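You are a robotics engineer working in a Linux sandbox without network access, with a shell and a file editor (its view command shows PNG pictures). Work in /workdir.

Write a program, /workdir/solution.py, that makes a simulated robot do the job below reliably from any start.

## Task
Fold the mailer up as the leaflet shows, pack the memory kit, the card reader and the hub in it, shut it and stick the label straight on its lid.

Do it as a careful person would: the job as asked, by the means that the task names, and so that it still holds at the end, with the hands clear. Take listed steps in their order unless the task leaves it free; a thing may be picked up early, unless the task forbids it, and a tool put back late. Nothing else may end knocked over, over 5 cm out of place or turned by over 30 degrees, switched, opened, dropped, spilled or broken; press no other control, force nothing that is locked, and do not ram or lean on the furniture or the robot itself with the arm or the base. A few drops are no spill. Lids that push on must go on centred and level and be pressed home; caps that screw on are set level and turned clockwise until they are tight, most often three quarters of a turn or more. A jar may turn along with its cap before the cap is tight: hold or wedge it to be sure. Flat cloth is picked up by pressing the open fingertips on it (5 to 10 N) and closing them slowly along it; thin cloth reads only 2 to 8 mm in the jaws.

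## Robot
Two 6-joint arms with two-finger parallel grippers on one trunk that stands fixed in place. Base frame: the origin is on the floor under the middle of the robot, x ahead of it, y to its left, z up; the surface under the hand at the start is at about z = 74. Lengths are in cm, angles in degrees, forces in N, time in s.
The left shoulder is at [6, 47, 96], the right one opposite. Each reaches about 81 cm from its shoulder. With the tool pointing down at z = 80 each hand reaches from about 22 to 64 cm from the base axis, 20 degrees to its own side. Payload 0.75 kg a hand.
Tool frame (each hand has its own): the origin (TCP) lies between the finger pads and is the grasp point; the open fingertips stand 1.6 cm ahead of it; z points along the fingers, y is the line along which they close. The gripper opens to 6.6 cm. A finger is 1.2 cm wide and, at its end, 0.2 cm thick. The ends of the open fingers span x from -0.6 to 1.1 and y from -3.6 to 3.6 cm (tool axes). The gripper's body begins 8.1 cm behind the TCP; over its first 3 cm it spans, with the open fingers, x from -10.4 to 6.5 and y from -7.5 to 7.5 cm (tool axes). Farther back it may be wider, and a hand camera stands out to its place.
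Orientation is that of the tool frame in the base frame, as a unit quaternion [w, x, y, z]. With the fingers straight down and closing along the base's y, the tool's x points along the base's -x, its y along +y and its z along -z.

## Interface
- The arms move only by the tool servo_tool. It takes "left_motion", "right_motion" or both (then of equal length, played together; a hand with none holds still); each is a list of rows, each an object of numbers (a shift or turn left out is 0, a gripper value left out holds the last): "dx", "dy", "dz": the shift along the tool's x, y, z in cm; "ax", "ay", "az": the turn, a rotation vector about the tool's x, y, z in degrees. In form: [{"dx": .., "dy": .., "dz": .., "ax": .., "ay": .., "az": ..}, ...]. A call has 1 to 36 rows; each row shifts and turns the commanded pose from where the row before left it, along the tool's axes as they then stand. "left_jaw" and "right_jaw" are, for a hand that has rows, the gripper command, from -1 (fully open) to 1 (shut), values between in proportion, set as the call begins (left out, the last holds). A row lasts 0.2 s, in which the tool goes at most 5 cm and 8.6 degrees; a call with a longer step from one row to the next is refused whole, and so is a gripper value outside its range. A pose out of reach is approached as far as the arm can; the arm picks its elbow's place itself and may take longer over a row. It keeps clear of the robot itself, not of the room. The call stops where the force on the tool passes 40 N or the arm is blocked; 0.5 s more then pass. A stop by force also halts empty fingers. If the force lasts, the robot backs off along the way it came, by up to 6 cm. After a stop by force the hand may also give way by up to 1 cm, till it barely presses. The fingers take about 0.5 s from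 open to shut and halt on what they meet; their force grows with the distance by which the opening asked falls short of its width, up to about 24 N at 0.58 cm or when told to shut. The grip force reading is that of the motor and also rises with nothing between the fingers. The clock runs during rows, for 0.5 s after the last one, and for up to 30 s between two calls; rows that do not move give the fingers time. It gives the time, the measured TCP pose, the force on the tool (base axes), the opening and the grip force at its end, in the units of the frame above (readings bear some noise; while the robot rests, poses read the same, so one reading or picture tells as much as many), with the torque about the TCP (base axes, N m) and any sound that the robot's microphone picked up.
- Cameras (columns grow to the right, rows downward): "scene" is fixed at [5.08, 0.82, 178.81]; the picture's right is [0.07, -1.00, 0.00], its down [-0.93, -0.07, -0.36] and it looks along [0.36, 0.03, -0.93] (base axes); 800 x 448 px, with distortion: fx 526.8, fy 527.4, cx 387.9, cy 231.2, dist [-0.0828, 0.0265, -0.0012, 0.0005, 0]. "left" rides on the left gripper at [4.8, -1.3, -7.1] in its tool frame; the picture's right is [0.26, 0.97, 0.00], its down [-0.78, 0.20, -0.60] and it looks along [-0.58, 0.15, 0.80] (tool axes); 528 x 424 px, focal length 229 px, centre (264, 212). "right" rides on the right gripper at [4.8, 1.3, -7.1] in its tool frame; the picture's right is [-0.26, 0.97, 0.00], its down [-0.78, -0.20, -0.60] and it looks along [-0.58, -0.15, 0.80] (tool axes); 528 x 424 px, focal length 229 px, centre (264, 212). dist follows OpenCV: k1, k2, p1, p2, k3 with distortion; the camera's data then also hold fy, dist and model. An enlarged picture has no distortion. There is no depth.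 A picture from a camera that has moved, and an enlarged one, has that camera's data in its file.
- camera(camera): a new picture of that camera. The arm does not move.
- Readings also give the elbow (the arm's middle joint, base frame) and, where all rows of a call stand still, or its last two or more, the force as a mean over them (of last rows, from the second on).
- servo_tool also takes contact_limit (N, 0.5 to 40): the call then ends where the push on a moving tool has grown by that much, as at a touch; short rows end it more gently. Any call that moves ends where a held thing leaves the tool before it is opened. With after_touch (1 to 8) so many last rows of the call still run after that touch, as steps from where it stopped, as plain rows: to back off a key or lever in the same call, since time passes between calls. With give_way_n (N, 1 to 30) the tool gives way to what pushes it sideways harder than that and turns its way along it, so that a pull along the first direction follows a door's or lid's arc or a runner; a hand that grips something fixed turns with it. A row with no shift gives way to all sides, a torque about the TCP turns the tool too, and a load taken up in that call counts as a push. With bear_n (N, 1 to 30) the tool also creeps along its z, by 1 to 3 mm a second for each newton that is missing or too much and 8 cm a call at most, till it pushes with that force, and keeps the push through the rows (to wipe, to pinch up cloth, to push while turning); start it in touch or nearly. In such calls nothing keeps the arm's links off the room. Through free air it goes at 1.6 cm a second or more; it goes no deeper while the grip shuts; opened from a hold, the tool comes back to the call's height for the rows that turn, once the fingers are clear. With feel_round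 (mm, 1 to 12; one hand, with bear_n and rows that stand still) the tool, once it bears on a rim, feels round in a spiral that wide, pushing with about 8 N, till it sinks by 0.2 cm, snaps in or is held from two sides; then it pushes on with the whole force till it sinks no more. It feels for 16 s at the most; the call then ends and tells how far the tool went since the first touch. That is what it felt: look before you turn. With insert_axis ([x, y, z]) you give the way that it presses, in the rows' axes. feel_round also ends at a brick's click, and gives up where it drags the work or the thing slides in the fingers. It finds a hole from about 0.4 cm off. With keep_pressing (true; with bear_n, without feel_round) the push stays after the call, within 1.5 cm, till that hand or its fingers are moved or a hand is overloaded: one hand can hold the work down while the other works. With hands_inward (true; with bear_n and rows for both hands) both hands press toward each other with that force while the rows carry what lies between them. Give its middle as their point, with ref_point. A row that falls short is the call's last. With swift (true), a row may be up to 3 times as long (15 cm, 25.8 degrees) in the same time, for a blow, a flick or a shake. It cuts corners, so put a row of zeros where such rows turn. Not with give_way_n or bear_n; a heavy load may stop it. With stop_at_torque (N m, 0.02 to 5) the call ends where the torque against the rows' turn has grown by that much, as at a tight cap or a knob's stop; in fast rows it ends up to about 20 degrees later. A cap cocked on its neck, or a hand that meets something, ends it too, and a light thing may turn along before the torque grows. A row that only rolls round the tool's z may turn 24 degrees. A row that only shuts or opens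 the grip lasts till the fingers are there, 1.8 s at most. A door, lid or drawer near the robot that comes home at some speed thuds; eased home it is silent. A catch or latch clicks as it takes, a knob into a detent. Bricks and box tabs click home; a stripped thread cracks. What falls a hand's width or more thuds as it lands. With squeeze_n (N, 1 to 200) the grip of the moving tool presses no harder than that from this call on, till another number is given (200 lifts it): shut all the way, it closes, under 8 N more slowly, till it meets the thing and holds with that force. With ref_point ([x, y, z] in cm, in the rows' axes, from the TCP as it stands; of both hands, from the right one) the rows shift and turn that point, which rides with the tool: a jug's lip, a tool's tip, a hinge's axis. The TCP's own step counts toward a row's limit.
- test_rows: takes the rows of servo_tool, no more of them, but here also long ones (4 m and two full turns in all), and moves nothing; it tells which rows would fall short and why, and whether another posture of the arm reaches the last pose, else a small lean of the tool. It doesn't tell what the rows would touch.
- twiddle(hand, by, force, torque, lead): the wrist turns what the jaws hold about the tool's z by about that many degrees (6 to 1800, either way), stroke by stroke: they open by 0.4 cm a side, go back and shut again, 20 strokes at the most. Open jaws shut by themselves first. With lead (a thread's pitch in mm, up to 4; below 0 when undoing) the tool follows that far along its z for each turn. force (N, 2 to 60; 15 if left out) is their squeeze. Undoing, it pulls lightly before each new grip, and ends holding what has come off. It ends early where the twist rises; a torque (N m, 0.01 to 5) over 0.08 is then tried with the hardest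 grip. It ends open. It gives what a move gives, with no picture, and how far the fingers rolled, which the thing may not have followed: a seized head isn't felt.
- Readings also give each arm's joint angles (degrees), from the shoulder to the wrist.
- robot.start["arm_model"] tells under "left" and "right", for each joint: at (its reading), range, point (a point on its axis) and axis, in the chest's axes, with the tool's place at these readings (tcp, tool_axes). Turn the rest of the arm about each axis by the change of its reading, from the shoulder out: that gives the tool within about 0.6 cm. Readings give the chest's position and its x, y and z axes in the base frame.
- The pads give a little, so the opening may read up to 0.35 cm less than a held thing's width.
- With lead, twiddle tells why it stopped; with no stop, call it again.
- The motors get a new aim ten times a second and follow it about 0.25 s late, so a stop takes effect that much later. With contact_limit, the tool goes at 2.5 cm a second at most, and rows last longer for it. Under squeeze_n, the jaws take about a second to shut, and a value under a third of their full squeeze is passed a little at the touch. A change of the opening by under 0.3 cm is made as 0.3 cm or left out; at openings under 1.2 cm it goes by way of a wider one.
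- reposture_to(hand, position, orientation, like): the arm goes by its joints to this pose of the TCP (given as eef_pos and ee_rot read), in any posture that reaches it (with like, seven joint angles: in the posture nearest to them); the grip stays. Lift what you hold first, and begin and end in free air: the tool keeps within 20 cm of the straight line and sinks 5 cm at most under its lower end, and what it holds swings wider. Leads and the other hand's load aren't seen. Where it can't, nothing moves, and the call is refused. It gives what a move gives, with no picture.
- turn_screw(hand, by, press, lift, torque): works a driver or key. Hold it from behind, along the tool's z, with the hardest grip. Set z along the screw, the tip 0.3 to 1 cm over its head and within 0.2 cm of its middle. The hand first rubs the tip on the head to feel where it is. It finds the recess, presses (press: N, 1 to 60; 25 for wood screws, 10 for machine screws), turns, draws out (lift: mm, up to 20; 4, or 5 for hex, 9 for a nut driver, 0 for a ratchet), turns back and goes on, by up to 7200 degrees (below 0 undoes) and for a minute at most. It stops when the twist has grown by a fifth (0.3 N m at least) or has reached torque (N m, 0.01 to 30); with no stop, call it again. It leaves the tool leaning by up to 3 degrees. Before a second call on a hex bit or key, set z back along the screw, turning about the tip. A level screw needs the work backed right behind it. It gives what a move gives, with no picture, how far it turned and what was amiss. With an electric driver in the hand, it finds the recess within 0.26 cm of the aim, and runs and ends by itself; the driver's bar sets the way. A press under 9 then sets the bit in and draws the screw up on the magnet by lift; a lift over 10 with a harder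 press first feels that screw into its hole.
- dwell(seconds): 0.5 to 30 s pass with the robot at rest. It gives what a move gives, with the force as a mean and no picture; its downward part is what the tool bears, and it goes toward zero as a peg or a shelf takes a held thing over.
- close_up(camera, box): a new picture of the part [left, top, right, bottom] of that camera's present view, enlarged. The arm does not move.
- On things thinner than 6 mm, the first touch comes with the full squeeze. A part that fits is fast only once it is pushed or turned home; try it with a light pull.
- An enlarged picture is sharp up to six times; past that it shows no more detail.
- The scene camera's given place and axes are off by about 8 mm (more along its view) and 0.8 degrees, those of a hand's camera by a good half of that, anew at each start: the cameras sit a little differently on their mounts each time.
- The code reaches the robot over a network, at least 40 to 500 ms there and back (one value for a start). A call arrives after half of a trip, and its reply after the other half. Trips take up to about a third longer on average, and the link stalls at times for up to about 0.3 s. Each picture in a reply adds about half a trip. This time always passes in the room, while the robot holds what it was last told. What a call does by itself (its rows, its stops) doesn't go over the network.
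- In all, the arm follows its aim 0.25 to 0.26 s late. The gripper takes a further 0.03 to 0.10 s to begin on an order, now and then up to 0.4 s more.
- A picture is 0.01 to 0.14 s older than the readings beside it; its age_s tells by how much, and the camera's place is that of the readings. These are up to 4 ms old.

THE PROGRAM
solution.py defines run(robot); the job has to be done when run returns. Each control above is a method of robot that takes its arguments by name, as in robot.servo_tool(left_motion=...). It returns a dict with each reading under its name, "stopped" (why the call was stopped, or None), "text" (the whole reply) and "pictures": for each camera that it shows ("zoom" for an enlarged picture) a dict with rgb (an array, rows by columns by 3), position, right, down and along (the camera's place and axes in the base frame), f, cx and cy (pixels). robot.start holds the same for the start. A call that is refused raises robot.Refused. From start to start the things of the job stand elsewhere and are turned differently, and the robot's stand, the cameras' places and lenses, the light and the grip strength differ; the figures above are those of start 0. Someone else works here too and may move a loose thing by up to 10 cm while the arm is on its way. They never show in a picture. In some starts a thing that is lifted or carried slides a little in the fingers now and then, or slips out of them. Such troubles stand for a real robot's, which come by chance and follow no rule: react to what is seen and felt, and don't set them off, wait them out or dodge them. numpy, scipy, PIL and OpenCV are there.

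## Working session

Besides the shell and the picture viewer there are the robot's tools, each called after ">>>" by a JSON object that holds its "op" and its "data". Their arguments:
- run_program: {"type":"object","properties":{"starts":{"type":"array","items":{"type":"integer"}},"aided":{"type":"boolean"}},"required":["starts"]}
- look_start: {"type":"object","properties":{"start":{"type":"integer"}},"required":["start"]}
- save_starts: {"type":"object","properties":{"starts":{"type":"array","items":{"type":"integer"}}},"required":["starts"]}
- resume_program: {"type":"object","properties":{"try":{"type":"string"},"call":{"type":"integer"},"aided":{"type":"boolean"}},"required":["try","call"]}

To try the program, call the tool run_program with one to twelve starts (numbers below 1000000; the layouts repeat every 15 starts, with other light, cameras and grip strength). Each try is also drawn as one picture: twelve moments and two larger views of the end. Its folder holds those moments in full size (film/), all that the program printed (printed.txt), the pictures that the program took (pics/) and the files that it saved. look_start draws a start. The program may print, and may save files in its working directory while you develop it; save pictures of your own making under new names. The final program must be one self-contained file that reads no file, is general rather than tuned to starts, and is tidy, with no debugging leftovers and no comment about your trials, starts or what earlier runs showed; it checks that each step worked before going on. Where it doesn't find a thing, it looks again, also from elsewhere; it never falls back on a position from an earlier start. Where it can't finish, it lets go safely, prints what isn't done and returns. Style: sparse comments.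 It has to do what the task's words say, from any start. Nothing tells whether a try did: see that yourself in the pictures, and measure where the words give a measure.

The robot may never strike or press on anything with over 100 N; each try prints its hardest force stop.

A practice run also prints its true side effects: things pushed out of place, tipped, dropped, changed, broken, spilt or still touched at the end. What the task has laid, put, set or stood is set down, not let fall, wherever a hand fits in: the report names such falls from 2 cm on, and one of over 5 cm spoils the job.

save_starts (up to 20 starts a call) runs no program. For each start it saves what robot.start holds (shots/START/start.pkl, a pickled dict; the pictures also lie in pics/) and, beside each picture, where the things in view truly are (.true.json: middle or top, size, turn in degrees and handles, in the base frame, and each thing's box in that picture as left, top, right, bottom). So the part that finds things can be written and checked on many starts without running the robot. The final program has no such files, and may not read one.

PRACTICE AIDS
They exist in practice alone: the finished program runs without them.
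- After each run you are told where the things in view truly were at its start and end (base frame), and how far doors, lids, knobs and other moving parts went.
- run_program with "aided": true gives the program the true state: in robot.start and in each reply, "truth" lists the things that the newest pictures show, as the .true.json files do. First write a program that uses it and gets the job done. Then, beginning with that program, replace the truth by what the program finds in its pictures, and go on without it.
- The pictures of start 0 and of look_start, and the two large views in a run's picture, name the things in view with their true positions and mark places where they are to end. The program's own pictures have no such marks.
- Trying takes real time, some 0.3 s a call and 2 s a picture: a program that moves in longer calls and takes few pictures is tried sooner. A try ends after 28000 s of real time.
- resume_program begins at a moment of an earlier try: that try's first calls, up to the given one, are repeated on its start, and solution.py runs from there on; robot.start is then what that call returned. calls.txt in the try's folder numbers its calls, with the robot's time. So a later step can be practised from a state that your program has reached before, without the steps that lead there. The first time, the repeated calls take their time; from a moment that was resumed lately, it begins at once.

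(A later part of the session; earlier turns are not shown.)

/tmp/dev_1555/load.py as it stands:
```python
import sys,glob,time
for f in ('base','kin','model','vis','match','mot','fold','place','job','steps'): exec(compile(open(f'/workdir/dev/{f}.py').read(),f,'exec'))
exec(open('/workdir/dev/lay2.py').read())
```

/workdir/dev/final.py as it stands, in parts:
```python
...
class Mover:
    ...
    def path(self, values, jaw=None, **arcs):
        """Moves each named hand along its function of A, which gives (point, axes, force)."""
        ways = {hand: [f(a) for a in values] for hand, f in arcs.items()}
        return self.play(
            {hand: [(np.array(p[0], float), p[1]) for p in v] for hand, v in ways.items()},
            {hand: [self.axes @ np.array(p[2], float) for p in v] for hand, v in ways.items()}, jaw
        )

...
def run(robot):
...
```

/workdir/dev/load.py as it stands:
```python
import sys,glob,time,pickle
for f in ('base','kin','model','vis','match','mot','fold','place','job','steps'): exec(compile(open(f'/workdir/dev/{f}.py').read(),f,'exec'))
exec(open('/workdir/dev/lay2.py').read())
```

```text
truly, at the start (base frame, cm): mailer middle [32.5, 14.2, 74.1], turned -88.0 degrees; memory kit middle [53.7, 45.1, 75.2], turned -117.0 degrees; mailer inside top [32.9, 14.2, 74.3], turned -88.0 degrees; card reader middle [47.0, 48.5, 75.2], turned -117.0 degrees; hub middle [40.2, 52.0, 75.2], turned -117.0 degrees; label middle [34.1, -28.1, 81.5], turned -103.0 degrees; mailer left inner wall middle [31.7, 33.9, 74.1], turned to 0.0 degrees (shut 90.0, open 0.0); mailer right front ear middle [24.5, 2.5, 74.1], turned to -0.0 degrees (shut 90.0, open 0.0); mailer right outer wall middle [33.0, 1.6, 74.1], turned to -0.0 degrees (shut 90.0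, open 0.0); mailer right wall top middle [33.2, -2.0, 74.1], turned to 0.0 degrees (shut 90.0, open 0.0); mailer right inner wall middle [33.3, -5.5, 74.1], turned to 0.0 degrees (shut 90.0, open 0.0); mailer left wall top middle [31.9, 30.4, 74.1], turned to 0.0 degrees (shut 90.0, open 0.0); mailer right back ear middle [41.5, 3.2, 74.1], turned to 0.0 degrees (shut 90.0, open 0.0); mailer front wall middle [23.9, 13.8, 74.1], turned to 0.0 degrees (shut 90.0, open 0.0); mailer left outer wall middle [32.0, 26.8, 74.1], turned to -0.0 degrees (shut 90.0, open 0.0); mailer left front ear middle [23.6, 25.2, 74.1], turned to -0.0 degrees (shut 90.0, open 0.0)
truly, at the end (base frame, cm): label middle [35.4, 8.1, 80.6], turned -90.0 degrees; mailer right wall top middle [35.4, -0.2, 80.6], turned to 94.4 degrees (shut 90.0, open 0.0); mailer left wall top middle [35.4, 17.8, 80.6], turned to 93.9 degrees (shut 90.0, open 0.0); mailer right outer wall middle [35.4, -0.6, 77.4], turned to 89.6 degrees (shut 90.0, open 0.0); mailer right lid wing middle [35.5, 0.7, 78.0], turned to 91.4 degrees (shut 90.0, open 0.0); mailer left outer wall middle [35.4, 18.1, 77.4], turned to 89.6 degrees (shut 90.0, open 0.0); mailer right inner wall middle [35.4, 0.2, 77.4], turned to 84.9 degrees (shut 90.0, open 0.0); mailer left lid wing middle [35.5, 16.9, 78.0], turned to 91.2 degrees (shut 90.0, open 0.0); mailer left inner wall middle [35.4, 17.4, 77.4], turned to 85.4 degrees (shut 90.0, open 0.0); mailer lid middle [35.4, 8.8, 80.4], turned to 91.5 degrees (shut 90.0, open 0.0); mailer front wall middle [29.9, 8.8, 77.4], turned to 89.4 degrees (shut 90.0, open 0.0); mailer tuck flap middle [30.2, 8.8, 77.3], turned to 88.1 degrees (shut 90.0, open 0.0); mailer back wall middle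 [40.7, 8.8, 77.4], turned to 91.0 degrees (shut 90.0, open 0.0); label feeder middle [38.3, -29.0, 77.7], turned -103.0 degrees; order tray middle [47.0, 48.5, 74.4], turned -117.0 degrees
truly, parts that move: mailer left inner wall turns from 90 (shut) to 0 (open) degrees: 0 at the start, 0 to 105 on the way, 85.4 at the end; mailer right front ear turns from 90 (shut) to 0 (open) degrees: -0 at the start, -19.9 to 167.6 on the way, 89.5 at the end; mailer right outer wall turns from 90 (shut) to 0 (open) degrees: -0 at the start, -0.1 to 90.4 on the way, 89.6 at the end; mailer right wall top turns from 90 (shut) to 0 (open) degrees: 0 at the start, -0.2 to 98.7 on the way, 94.4 at the end; mailer right inner wall turns from 90 (shut) to 0 (open) degrees: 0 at the start, -0.2 to 100.9 on the way, 84.9 at the end; mailer left wall top turns from 90 (shut) to 0 (open) degrees: 0 at the start, 0 to 98.7 on the way, 93.9 at the end; mailer right back ear turns from 90 (shut) to 0 (open) degrees: 0 at the start, -49.7 to 162.7 on the way, 89.5 at the end; mailer front wall turns from 90 (shut) to 0 (open) degrees: 0 at the start, 0 to 143.7 on the way, 89.4 at the end

start 217: the program ran to its end; ended at 1436 s after 759 calls; force stops 0; side effects: none; picture: runs/138_start217/film.png
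truly, at the start (base frame, cm): mailer middle [36.1, 14.9, 74.1], turned -90.0 degrees; memory kit middle [53.7, 51.6, 75.2], turned 0.0 degrees; mailer inside top [36.5, 14.9, 74.3], turned -90.0 degrees; card reader middle [53.7, 44.0, 75.2], turned 0.0 degrees; hub middle [53.7, 36.4, 75.2], turned 0.0 degrees; label middle [38.8, -26.5, 81.5], turned -66.0 degrees; mailer right front ear middle [27.6, 3.5, 74.1], turned to -0.0 degrees (shut 90.0, open 0.0); mailer right outer wall middle [36.1, 2.3, 74.1], turned to -0.0 degrees (shut 90.0, open 0.0); mailer right wall top middle [36.1, -1.3, 74.1], turned to 0.0 degrees (shut 90.0, open 0.0); mailer left inner wall middle [36.1, 34.6, 74.1], turned to 0.0 degrees (shut 90.0, open 0.0); mailer right inner wall middle [36.1, -4.8, 74.1], turned to 0.0 degrees (shut 90.0, open 0.0); mailer front wall middle [27.4, 14.9, 74.1], turned to 0.0 degrees (shut 90.0, open 0.0); mailer left wall top middle [36.1, 31.1, 74.1], turned to 0.0 degrees (shut 90.0, open 0.0); mailer right back ear middle [44.6, 3.5, 74.1], turned to 0.0 degrees (shut 90.0, open 0.0); mailer left outer wall middle [36.1, 27.5, 74.1], turned to -0.0 degrees (shut 90.0, open 0.0); order tray middle [53.7, 44.0, 74.4], turned 0.0 degrees
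truly, at the end (base frame, cm): mailer middle [34.6, 8.7, 74.1], turned -88.0 degrees; label middle [34.3, 8.2, 80.6], turned -88.0 degrees; mailer right wall top middle [34.9, -0.3, 80.6], turned to 93.8 degrees (shut 90.0, open 0.0); mailer left wall top middle [34.3, 17.7, 80.6], turned to 92.4 degrees (shut 90.0, open 0.0); mailer right outer wall middle [34.9, -0.7, 77.4], turned to 89.6 degrees (shut 90.0, open 0.0); mailer left outer wall middle [34.3, 18.0, 77.4], turned to 89.6 degrees (shut 90.0, open 0.0); mailer right lid wing middle [35.0, 0.6, 78.0], turned to 91.3 degrees (shut 90.0, open 0.0); mailer left lid wing middle [34.5, 16.8, 78.0], turned to 92.1 degrees (shut 90.0, open 0.0); mailer right inner wall middle [34.9, 0.1, 77.4], turned to 85.5 degrees (shut 90.0, open 0.0); mailer left inner wall middle [34.3, 17.3, 77.4], turned to 87.0 degrees (shut 90.0, open 0.0); mailer lid middle [34.6, 8.7, 80.4], turned to 91.5 degrees (shut 90.0, open 0.0); mailer front wall middle [29.2, 8.5, 77.4], turned to 89.4 degrees (shut 90.0, open 0.0); mailer tuck flap middle [29.5, 8.5, 77.3], turned to 88.1 degrees (shut 90.0, open 0.0); label feeder middle [42.7, -24.7, 77.7], turned -66.0 degrees; mailer back wall middle [39.9, 8.9, 77.4], turned to 91.0 degrees (shut 90.0, open 0.0); order tray middle [53.7, 44.0, 74.4], turned 0.0 degrees
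truly, parts that move: mailer right front ear turns from 90 (shut) to 0 (open) degrees: -0 at the start, -14.5 to 172 on the way, 89.5 at the end; mailer right outer wall turns from 90 (shut) to 0 (open) degrees: -0 at the start, -0.1 to 90.4 on the way, 89.6 at the end; mailer right wall top turns from 90 (shut) to 0 (open) degrees: 0 at the start, -0.2 to 99.5 on the way, 93.8 at the end; mailer left inner wall turns from 90 (shut) to 0 (open) degrees: 0 at the start, -0.1 to 107.2 on the way, 87 at the end; mailer right inner wall turns from 90 (shut) to 0 (open) degrees: 0 at the start, -0.1 to 105.9 on the way, 85.5 at the end; mailer front wall turns from 90 (shut) to 0 (open) degrees: 0 at the start, 0 to 142 on the way, 89.4 at the end; mailer left wall top turns from 90 (shut) to 0 (open) degrees: 0 at the start, 0 to 97.8 on the way, 92.4 at the end; mailer right back ear turns from 90 (shut) to 0 (open) degrees: 0 at the start, -41.5 to 160.4 on the way, 89.5 at the end

start 218: the program ran to its end; ended at 1320 s after 711 calls; force stops 0; side effects: none; picture: runs/138_start218/film.png
truly, at the start (base frame, cm): mailer middle [37.3, -8.7, 74.1], turned -109.0 degrees; memory kit middle [52.2, 21.3, 75.2], turned 172.0 degrees; mailer inside top [37.7, -8.9, 74.3], turned -109.0 degrees; card reader middle [53.2, 28.8, 75.2], turned 172.0 degrees; hub middle [54.2, 36.3, 75.2], turned 172.0 degrees; label middle [42.3, -41.3, 81.5], turned -69.0 degrees; mailer right outer wall middle [33.3, -20.7, 74.1], turned to -0.0 degrees (shut 90.0, open 0.0); mailer right front ear middle [25.6, -16.8, 74.1], turned to -0.0 degrees (shut 90.0, open 0.0); mailer front wall middle [29.1, -6.0, 74.1], turned to 0.0 degrees (shut 90.0,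 open 0.0); mailer right wall top middle [32.1, -24.1, 74.1], turned to 0.0 degrees (shut 90.0, open 0.0); mailer right back ear middle [41.7, -22.2, 74.1], turned to 0.0 degrees (shut 90.0, open 0.0); mailer back wall middle [45.5, -11.5, 74.1], turned to -0.0 degrees (shut 90.0, open 0.0); mailer right inner wall middle [31.0, -27.4, 74.1], turned to 0.0 degrees (shut 90.0, open 0.0); mailer left front ear middle [32.8, 4.8, 74.1], turned to -0.0 degrees (shut 90.0, open 0.0); mailer left outer wall middle [41.3, 3.2, 74.1], turned to -0.0 degrees (shut 90.0, open 0.0); mailer left inner wall middle [43.6, 10.0, 74.1], turned to 0.0 degrees (shut 90.0, open 0.0)
truly, at the end (base frame, cm): mailer middle [34.6, 8.9, 74.1], turned -88.0 degrees; label middle [34.4, 8.2, 80.6], turned -87.0 degrees; mailer right wall top middle [34.9, -0.1, 80.6], turned to 94.1 degrees (shut 90.0, open 0.0); mailer left wall top middle [34.3, 17.9, 80.7], turned to 87.3 degrees (shut 90.0, open 0.0); mailer right outer wall middle [35.0, -0.4, 77.4], turned to 89.6 degrees (shut 90.0, open 0.0); mailer left outer wall middle [34.3, 18.3, 77.4], turned to 89.6 degrees (shut 90.0, open 0.0); mailer right lid wing middle [35.1, 0.8, 78.0], turned to 90.9 degrees (shut 90.0, open 0.0); mailer left lid wing middle [34.5, 17.1, 78.0], turned to 91.2 degrees (shut 90.0, open 0.0); mailer right inner wall middle [34.9, 0.3, 77.4], turned to 85.2 degrees (shut 90.0, open 0.0); mailer left inner wall middle [34.3, 17.6, 77.5], turned to 92.0 degrees (shut 90.0, open 0.0); mailer lid middle [34.6, 8.9, 80.4], turned to 91.5 degrees (shut 90.0, open 0.0); mailer front wall middle [29.2, 8.7, 77.4], turned to 89.4 degrees (shut 90.0, open 0.0); mailer tuck flap middle [29.5, 8.7, 77.3], turned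 to 88.1 degrees (shut 90.0, open 0.0); mailer back wall middle [39.9, 9.1, 77.4], turned to 91.0 degrees (shut 90.0, open 0.0); order tray middle [53.2, 28.8, 74.4], turned 172.0 degrees; label feeder middle [46.3, -39.8, 77.7], turned -69.0 degrees
truly, parts that move: mailer right outer wall turns from 90 (shut) to 0 (open) degrees: -0 at the start, -0 to 90.4 on the way, 89.6 at the end; mailer right front ear turns from 90 (shut) to 0 (open) degrees: -0 at the start, -33.9 to 165 on the way, 89.5 at the end; mailer front wall turns from 90 (shut) to 0 (open) degrees: 0 at the start, 0 to 148.6 on the way, 89.4 at the end; mailer right wall top turns from 90 (shut) to 0 (open) degrees: 0 at the start, -0.2 to 99.4 on the way, 94.1 at the end; mailer right back ear turns from 90 (shut) to 0 (open) degrees: 0 at the start, -78.1 to 162.8 on the way, 89.5 at the end; mailer back wall turns from 90 (shut) to 0 (open) degrees: -0 at the start, -0 to 113.9 on the way, 91 at the end; mailer right inner wall turns from 90 (shut) to 0 (open) degrees: 0 at the start, 0 to 106.5 on the way, 85.2 at the end; mailer left front ear turns from 90 (shut) to 0 (open) degrees: -0 at the start, -33.9 to 172 on the way, 89.5 at the end
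```

```bash
cd /workdir/runs; for d in 138_*; do echo "$d: printed=[$(cat $d/printed.txt 2>/dev/null)]"; done; ls 138_start210; head -c 1500 138_start210/calls.txt; grep -ic click 138_*/calls.txt; cat /workdir/dev/mont.py
```

```text
138_start207: printed=[]
138_start208: printed=[]
138_start209: printed=[]
138_start210: printed=[]
138_start211: printed=[]
138_start212: printed=[]
138_start213: printed=[]
138_start214: printed=[]
138_start215: printed=[]
138_start216: printed=[]
138_start217: printed=[]
138_start218: printed=[]
calls.txt
film
film.png
pics
printed.txt
solution.py
1 4.0 s servo_tool
2 4.2 s camera
3 4.5 s camera
4 4.9 s camera
5 9.9 s servo_tool
6 10.1 s camera
7 10.4 s camera
8 13.3 s servo_tool
9 13.5 s camera
10 13.8 s camera
11 16.0 s servo_tool
12 16.2 s camera
13 16.5 s camera
14 20.2 s servo_tool
15 20.4 s camera
16 20.7 s camera
17 23.4 s servo_tool
18 23.5 s camera
19 23.9 s camera
20 26.1 s servo_tool
21 26.3 s camera
22 26.6 s camera
23 29.4 s servo_tool
24 29.6 s camera
25 30.0 s camera
26 32.8 s servo_tool
27 33.0 s camera
28 33.3 s camera
29 36.4 s close_up
30 39.5 s servo_tool
31 39.7 s camera
32 41.7 s servo_tool
33 41.9 s camera
34 44.0 s servo_tool
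35 44.1 s camera
36 48.0 s servo_tool
37 48.2 s camera
38 48.6 s camera
39 53.6 s servo_tool
40 71.8 s servo_tool
41 72.0 s camera
42 72.3 s camera
43 72.6 s close_up
44 76.8 s servo_tool
45 78.5 s servo_tool
46 79.8 s servo_tool
47 81.3 s servo_tool
48 82.8 s servo_tool
49 84.4 s servo_tool
50 86.5 s servo_tool
51 88.6 s servo_tool
52 90.2 s servo_tool
53 91.7 s servo_tool
54 93.4 s servo_tool
55 93.6 s camera
56 93.9 s camera
57 94.2 s close_up
58 99.8 s servo_tool
59 100.9 s servo_tool
60 102.2 s servo_tool
61 103.5 s servo_tool
62 105.0 s servo_tool
63 106.7 s servo_tool
64 108.2 s servo_tool
65 109.5 s servo_tool
66 110.9 s servo_tool
67 112.3 s servo_tool
68 113.7 s servo_tool
69 114.8 s servo_tool
70 116.3 s servo_tool
71 117.4 s servo_tool
72 120.1 s servo_tool
73 121.8 s servo_tool
74 123.6 s servo_tool
75 123.8 s camera
76 124.1 s close_up
77 127.7 s servo_tool
78138_start207/calls.txt:0
138_start208/calls.txt:0
138_start209/calls.txt:0
138_start210/calls.txt:0
138_start211/calls.txt:0
138_start212/calls.txt:0
138_start213/calls.txt:0
138_start214/calls.txt:0
138_start215/calls.txt:0
138_start216/calls.txt:0
138_start217/calls.txt:0
138_start218/calls.txt:0
import sys
from PIL import Image, ImageDraw
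# usage: mont.py out cols scale files...
out,cols,sc=sys.argv[1],int(sys.argv[2]),float(sys.argv[3])
fs=sys.argv[4:]
ims=[Image.open(f).convert('RGB') for f in fs]
ims=[i.resize((int(i.width*sc),int(i.height*sc)),Image.LANCZOS) for i in ims]
w=max(i.width for i in ims);h=max(i.height for i in ims)
W=Image.new('RGB',(w*cols,h*((len(ims)+cols-1)//cols)))
d=ImageDraw.Draw(W)
for k,i in enumerate(ims):
    W.paste(i,((k%cols)*w,(k//cols)*h)); d.text(((k%cols)*w+3,(k//cols)*h+3),fs[k].split('/')[-1][:-4],fill=(255,0,255))
W.save(out)
```

View /workdir/runs/138_start210/film.png

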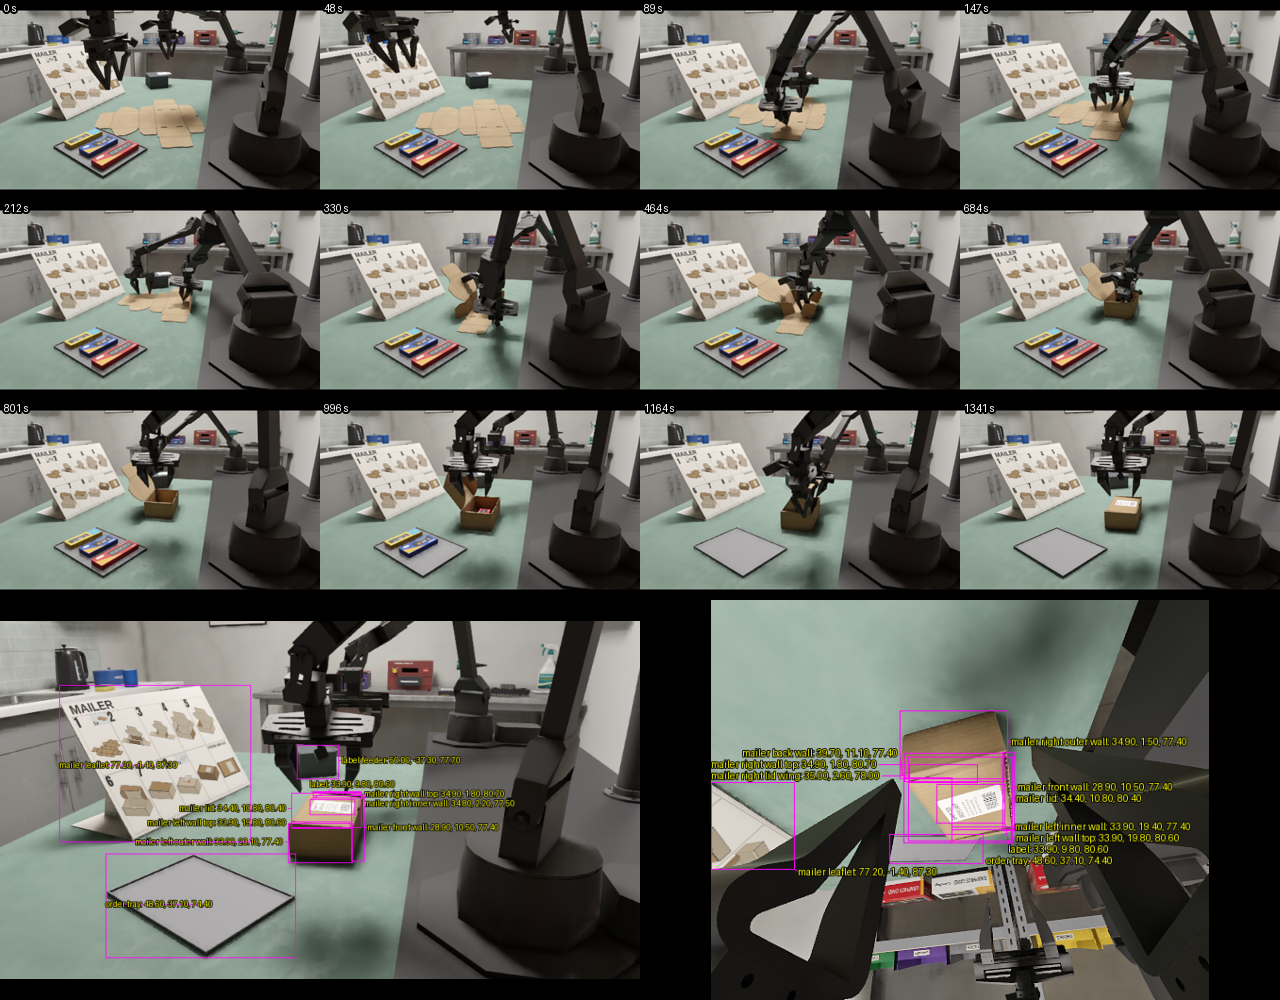

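```bash
cd /workdir/runs; ls 138_start210/pics | grep png | tail -60 | tr '\n' ' '; ls 138_start210/film; fs=""; for d in 138_*; do fs="$fs $(ls $d/pics/*zoom*.png | tail -1)"; done; python /workdir/dev/mont.py /tmp/end.png 4 0.5 $fs; python -c "
from PIL import Image; print(Image.open('/tmp/end.png').size)"
```

```text
512_left.png 513_right.png 514_zoom.png 527_left.png 528_right.png 529_zoom.png 553_left.png 554_right.png 555_zoom.png 558_left.png 560_left.png 567_left.png 578_left.png 581_left.png 582_right.png 583_zoom.png 586_left.png 588_left.png 595_left.png 607_left.png 609_left.png 610_right.png 611_zoom.png 614_left.png 617_left.png 619_left.png 621_left.png 623_left.png 625_left.png 627_left.png 634_left.png 648_left.png 650_left.png 651_right.png 652_zoom.png 672_left.png 673_right.png 675_left.png 676_right.png 677_zoom.png 700_left.png 701_right.png 703_left.png 704_right.png 705_zoom.png 716_left.png 717_right.png 719_left.png 720_right.png 721_zoom.png 723_right.png 724_scene.png 731_left.png 771_left.png 772_right.png 773_zoom.png 775_left.png 776_right.png 778_left.png 779_right.png 00_0s.png
01_48s.png
02_89s.png
03_147s.png
04_212s.png
05_330s.png
06_464s.png
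07_684s.png
08_801s.png
09_996s.png
10_1164s.png
11_1341s.png
(1600, 672)
```

View /tmp/end.png

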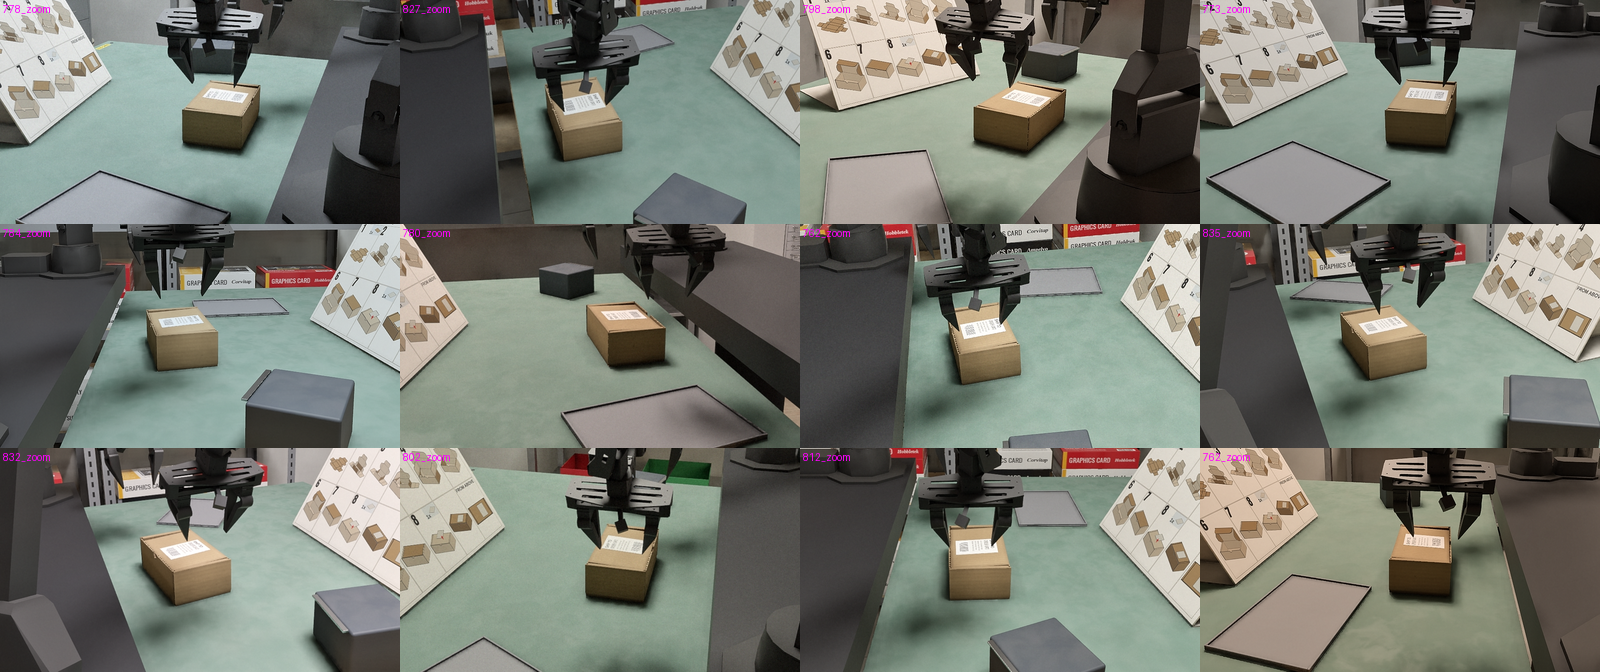

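```bash
cd /workdir/runs; python - <<'E'
import glob,os,re,subprocess
out=[];last=[]
for d in sorted(glob.glob('138_*')):
    fs=sorted(glob.glob(d+'/pics/*.png'),key=lambda f:int(os.path.basename(f).split('_')[0]))
    k=[os.path.basename(f).split('_')[1][:-4] for f in fs]
    # last run of >=3 left pictures before the label is looked for
    idx=[i for i in range(len(k)-4) if k[i:i+5]==['left','left','left','right','zoom']]
    out.append(fs[idx[-1]+1]); last.append(fs[-4])
subprocess.run(['python','/workdir/dev/mont.py','/tmp/in.png','4','0.75']+out)
subprocess.run(['python','/workdir/dev/mont.py','/tmp/lab.png','4','0.75']+last)
E
```

```text
(no output)
```

View /tmp/in.png

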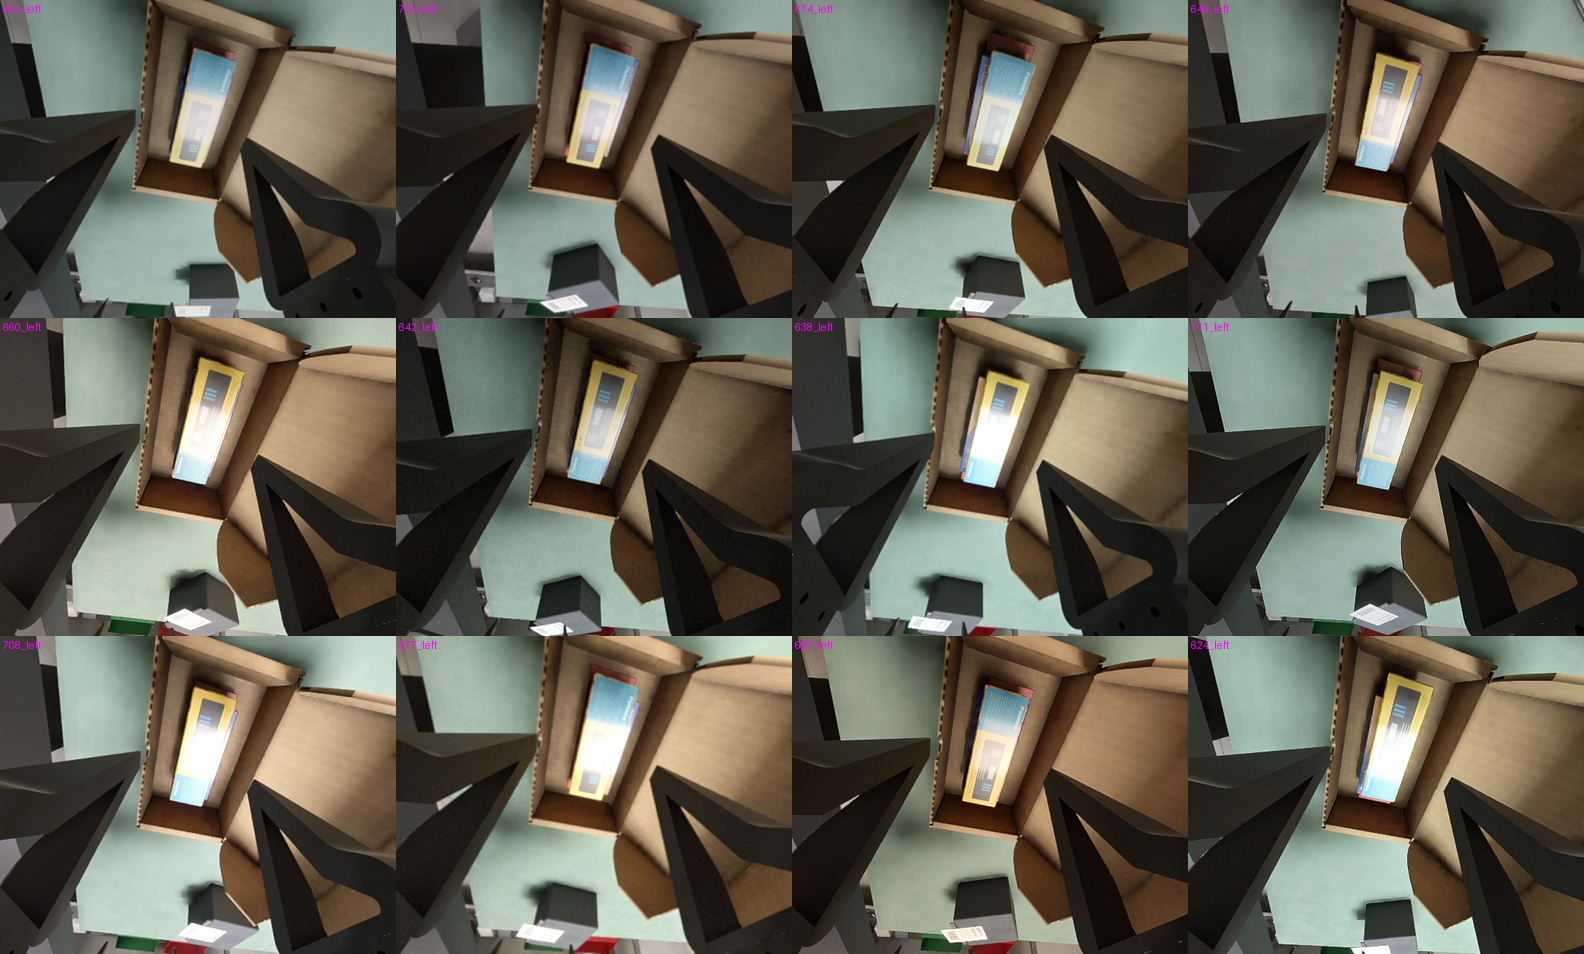

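View /tmp/lab.png

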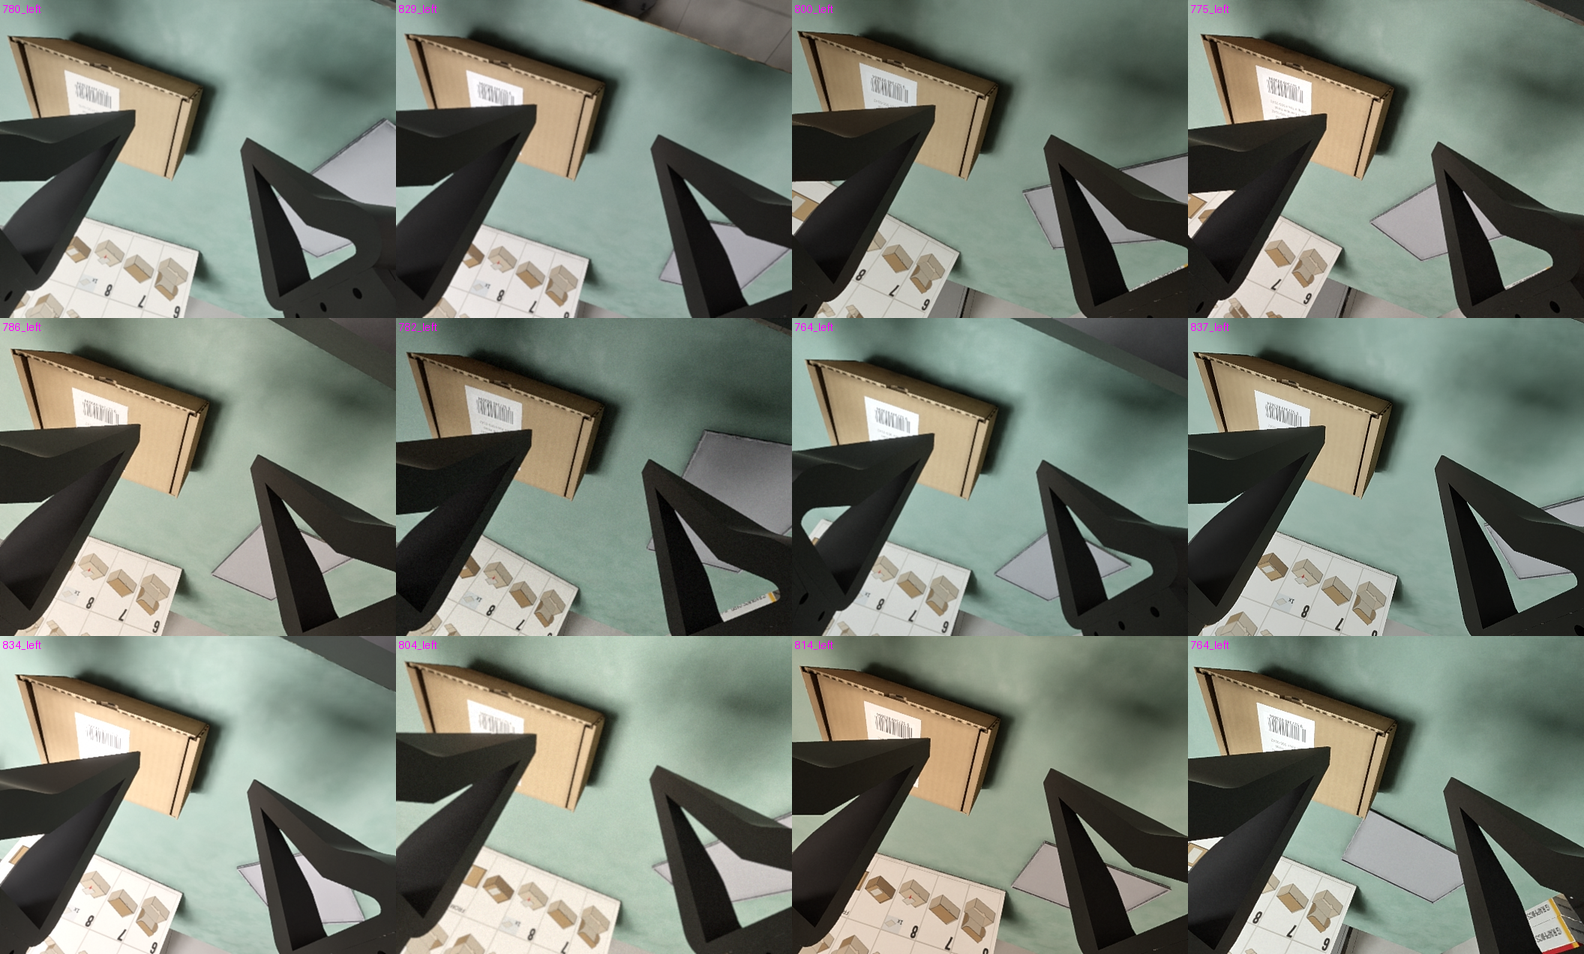

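```bash
cd /workdir/dev; cat sl.py; echo; cat data.py; echo; python sl.py 134 | cut -c1-220 | head -70
```

```text
import sys,glob,re
for pat in sys.argv[1:]:
  for d in sorted(glob.glob('/workdir/runs/%s*'%pat)):
    try: L=open(d+'/log.txt').read().split('\n')
    except: continue
    A={}; out=[]; step=0; pos=None; kit=''
    for l in L:
        m=re.match(r'== \d+ \[(\d+)\]',l)
        if m: step=int(m[1])
        if 'aside' in l: out.append(re.sub(r'\s+',' ',l.split('aside')[1]))
        if '!!' in l and step>=15: out.append('!!'+l.split()[2])
        m=re.match(r'   fit locate (\w+).* true \(([-\d.]+), ([-\d.]+), ([-\d.]+)',l)
        if m and step in(12,13,14): it=(m[1][0],float(m[2]),float(m[3]))
        m=re.match(r'  (\w+) t\d+ \(([-\d.]+), ([-\d.]+), [\d.]+, ([-\d.]+).*? d\((.*?)\)',l)
        if m:
            for k,v in re.findall(r'(\w+)=\(?(-?\d+)',l): A[k]=int(v)
            p=[float(m[i]) for i in(2,3,4)]
            if m[1]=='pack': kit+=' %s(%.1f,%.1f)'%(it[0],p[1]-it[2],it[1]-p[0])
            if step==15 and m[1]!='position': out.append('%s>%d d%.1f,%.1f,%d;'%(m[1][:5],A['lid'],p[0]-pos[0],p[1]-pos[1],p[2]-pos[2]))
            if step<15 or step==15 and m[1]=='position': pre='x%.0f y%.0f %d err(%s) L%d w%d/%d f%d'%(*p,m[5],A.get('lid',0),A.get('wingL',0),A.get('wingR',0),A.get('flap',0))
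            pos=p
    if out: print(d.split('/')[-1][-3:],pre,kit,'\n      ',*out)

exec(open('/workdir/dev/load.py').read())
import os,json
ST=pickle.load(open('/workdir/shots/3/start.pkl','rb')); CH={h:Chain(ST['arm_model'][h],np.array(ST['chest position'])) for h in HANDS}
def records(path):
    f=open(path,'rb')
    while True:
        try: yield pickle.load(f)
        except EOFError: return
class Run:
    def __init__(s,name):
        s.dir=glob.glob('/workdir/runs/%s*'%name)[0]; s.name=s.dir.split('/')[-1]; R=list(records(s.dir+'/data.pkl')); s.raw={r[1]:r for r in R if r[0]=='view'}
        s.obs=[SimpleNamespace(why=r[1],views=r[2],st=r[3],exp=r[4],true=r[5],seen=r[6]) for r in R if r[0]=='obs']; s.slabs=[r for r in R if r[0]=='slab']; s.all=R
        S=pickle.load(open('/workdir/shots/%d/start.pkl'%(int(s.name.split('start')[1])%15),'rb'))['pictures']
        s.gain={}
        for c in('scene','left','right'):
            d=json.load(open(s.dir+'/pics/000_%s.json'%c)) if os.path.exists(s.dir+'/pics/000_%s.json'%c) else None
            s.gain[c]=white_balance({**d,'rgb':cv2.imread(s.dir+'/pics/000_%s.png'%c)[...,::-1]} if d else S[c])
    def view(s,n):
        _,_,why,pic,pos0,R0,pivot,fix,sd,q=s.raw[n]; cam='scene' if q is None else s.cam(n); v=View({**pic,'rgb':cv2.imdecode(pic['rgb'],1)},s.gain[cam]); v.cam=cam; v.pos0,v.R0,v.pivot,v.fix,v.sd,v.q,v.n=pos0,R0,pivot,fix.copy(),sd,q,n; L=[r for r in s.all if r[0]=='state'][0][2]['label']; v.fill(v.hidden,FEEDER@Rz(L['yaw']).T+[L['x'],L['y'],TABLE]); return v
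    def cam(s,n):
        r=s.raw[n]
        if 'cam' in r[3]: return r[3]['cam']
        return min(HANDS,key=lambda h:np.linalg.norm(CH[h].fk(r[9])[0]-r[4]))
    def views(s,o): return [s.view(n) for n in o.views]
def draw(v,st,sc=1,shape=None,im=None):
    im=cv2.resize(v.pic['rgb'],None,fx=sc,fy=sc) if im is None else im; i,p,px,n,_=(shape or MAILER).outline(v,st)
    for q in px: cv2.circle(im,tuple(np.int32(((q+.5)*sc-.5)*8)),6,(255,0,255),-1,cv2.LINE_AA,3)
    return im
def wire(v,st,im=None):
    im=v.pic['rgb'].copy() if im is None else im
    for A,R,t in zip(MAILER.parts,*MAILER.frames(st)): cv2.polylines(im,[np.int32(v.project(np.c_[A,np.full(len(A),.15)]@R.T+t)*8)],True,(255,0,255),1,cv2.LINE_AA,3)
    return im
def show(ims,cols,sc=1,h=424):
    ims=[cv2.resize(i,None,fx=h/i.shape[0],fy=h/i.shape[0],interpolation=cv2.INTER_AREA) for i in ims]; w=min(i.shape[1] for i in ims)
    ims=[i[:,(i.shape[1]-w)//2:][:,:w] for i in ims]; ims+=[ims[0]*0]*(-len(ims)%cols)
    cv2.imwrite('/tmp/a.png',cv2.resize(np.vstack([np.hstack(ims[i:i+cols]) for i in range(0,len(ims),cols)]),None,fx=sc,fy=sc,interpolation=cv2.INTER_AREA)[...,::-1])

195 x36 y12 -89 err(0.4 -0.3 -1.2) L-35 w92/91 f67  m(0.4,-0.1) c(-0.1,-0.1) h(-0.7,0.1) 
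        [-0. 0.2 -0.3] bring>34 d-0.1,0.1,-1;  [-0.2 0.8 0.2] tuck_>88 d-1.6,0.3,3; press>86 d0.0,0.0,0;
196 x34 y6 -86 err(0.1 0.1 -0.4) L-40 w92/90 f70  m(-0.2,0.4) c(-0.7,-0.3) h(-1.1,0.4) 
        [-0.2 0.2 -0.4] bring>35 d-0.1,0.1,0;  [-0.1 0.8 0.2] tuck_>84 d-1.5,0.1,1; press>88 d0.2,-0.3,0;
197 x36 y10 -90 err(0.1 0.1 0.0) L-39 w91/91 f67  m(0.2,0.2) c(-0.3,0.4) h(-0.6,0.1) 
        [-0.2 0.1 -0.2] bring>33 d-0.1,0.1,1;  [-0.3 1. 0.7] tuck_>87 d-1.3,0.1,2; press>89 d0.2,-0.3,0;
198 x35 y7 -87 err(0.0 0.2 0.1) L-32 w91/90 f65  m(0.3,0.5) c(-0.1,0.0) h(-34.8,20.5) h(-0.4,-0.1) 
        [-0.2 0.1 -0.3] bring>33 d-0.1,0.1,1;  [ 0. 0.2 -0.3] tuck_>87 d-0.8,0.1,1; press>83 d0.1,-0.1,0;
199 x36 y10 -90 err(0.0 0.1 -0.1) L-42 w94/92 f70  m(0.0,0.1) c(0.2,0.6) h(-0.2,1.4) 
        [-0.1 0.2 -0.3] bring>33 d-0.1,0.1,1;  [ 0. 0.3 -0.1] tuck_>86 d-1.2,0.3,1; press>87 d0.1,-0.2,0;
200 x34 y8 -87 err(-0.5 -0.1 -0.3) L-38 w91/90 f65  m(0.1,-0.2) c(0.4,0.3) h(-0.5,0.4) 
        [-0.2 0.3 -0.6] bring>37 d-0.3,0.0,1;  [0.1 1. 0.6] tuck_>86 d-1.5,0.2,1; press>88 d0.1,-0.3,1;
201 x36 y9 -91 err(0.0 0.8 0.8) L-39 w93/92 f67  m(0.1,0.2) c(-0.4,0.0) h(-0.6,0.7) 
        [-0.1 0.1 -0.4] bring>34 d0.0,0.2,1;  [-0.2 0.3 -0. ] tuck_>83 d-1.0,0.2,1; press>89 d0.2,-0.3,1;
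202 x36 y9 -90 err(-0.2 0.6 0.4) L-36 w93/91 f65  m(-0.4,-0.2) c(-0.5,-0.1) h(-0.1,-0.1) 
        [-0.2 0.2 -0.4] bring>33 d0.0,0.2,1;  [-0. 0.1 -0.2] tuck_>87 d-0.7,0.1,0; press>84 d0.1,-0.2,1;
203 x35 y10 -90 err(0.0 -0.0 -0.6) L-40 w92/91 f66  m(0.4,0.0) c(0.6,0.3) h(0.4,0.4) 
        [-0.2 0.2 -0.2] bring>34 d-0.1,0.0,0;  [-0.3 0.2 -0.1] tuck_>86 d-1.3,0.3,1; press>84 d0.1,-0.2,0;
204 x36 y9 -90 err(-0.3 0.5 0.0) L-33 w92/92 f63  m(0.3,0.2) c(-0.4,0.0) h(-0.4,0.0) 
        [-0.2 0.4 -0.2] bring>30 d-0.2,0.3,0;  [-0.3 0.3 0. ] tuck_>84 d-1.0,0.2,1; press>87 d0.1,-0.1,0;
205 x35 y8 -90 err(-0.3 -0.3 -0.1) L-41 w92/91 f70  m(0.5,0.2) c(0.0,0.6) h(-0.4,-0.3) 
        [-0.1 0.2 -0.4] bring>34 d-0.2,0.1,0;  [-0.1 0.4 -0.2] tuck_>84 d-1.4,0.2,2; press>90 d0.1,-0.1,0;
206 x35 y10 -90 err(0.9 -0.4 -0.2) L-41 w92/90 f71  m(0.2,0.2) c(0.4,0.4) h(-0.7,0.0) 
        [-0.2 0.3 -0.3] bring>33 d-0.1,0.1,0;  [-0.3 0.9 0.5] tuck_>82 d-1.5,0.2,2; press>84 d0.0,-0.1,-1;
```

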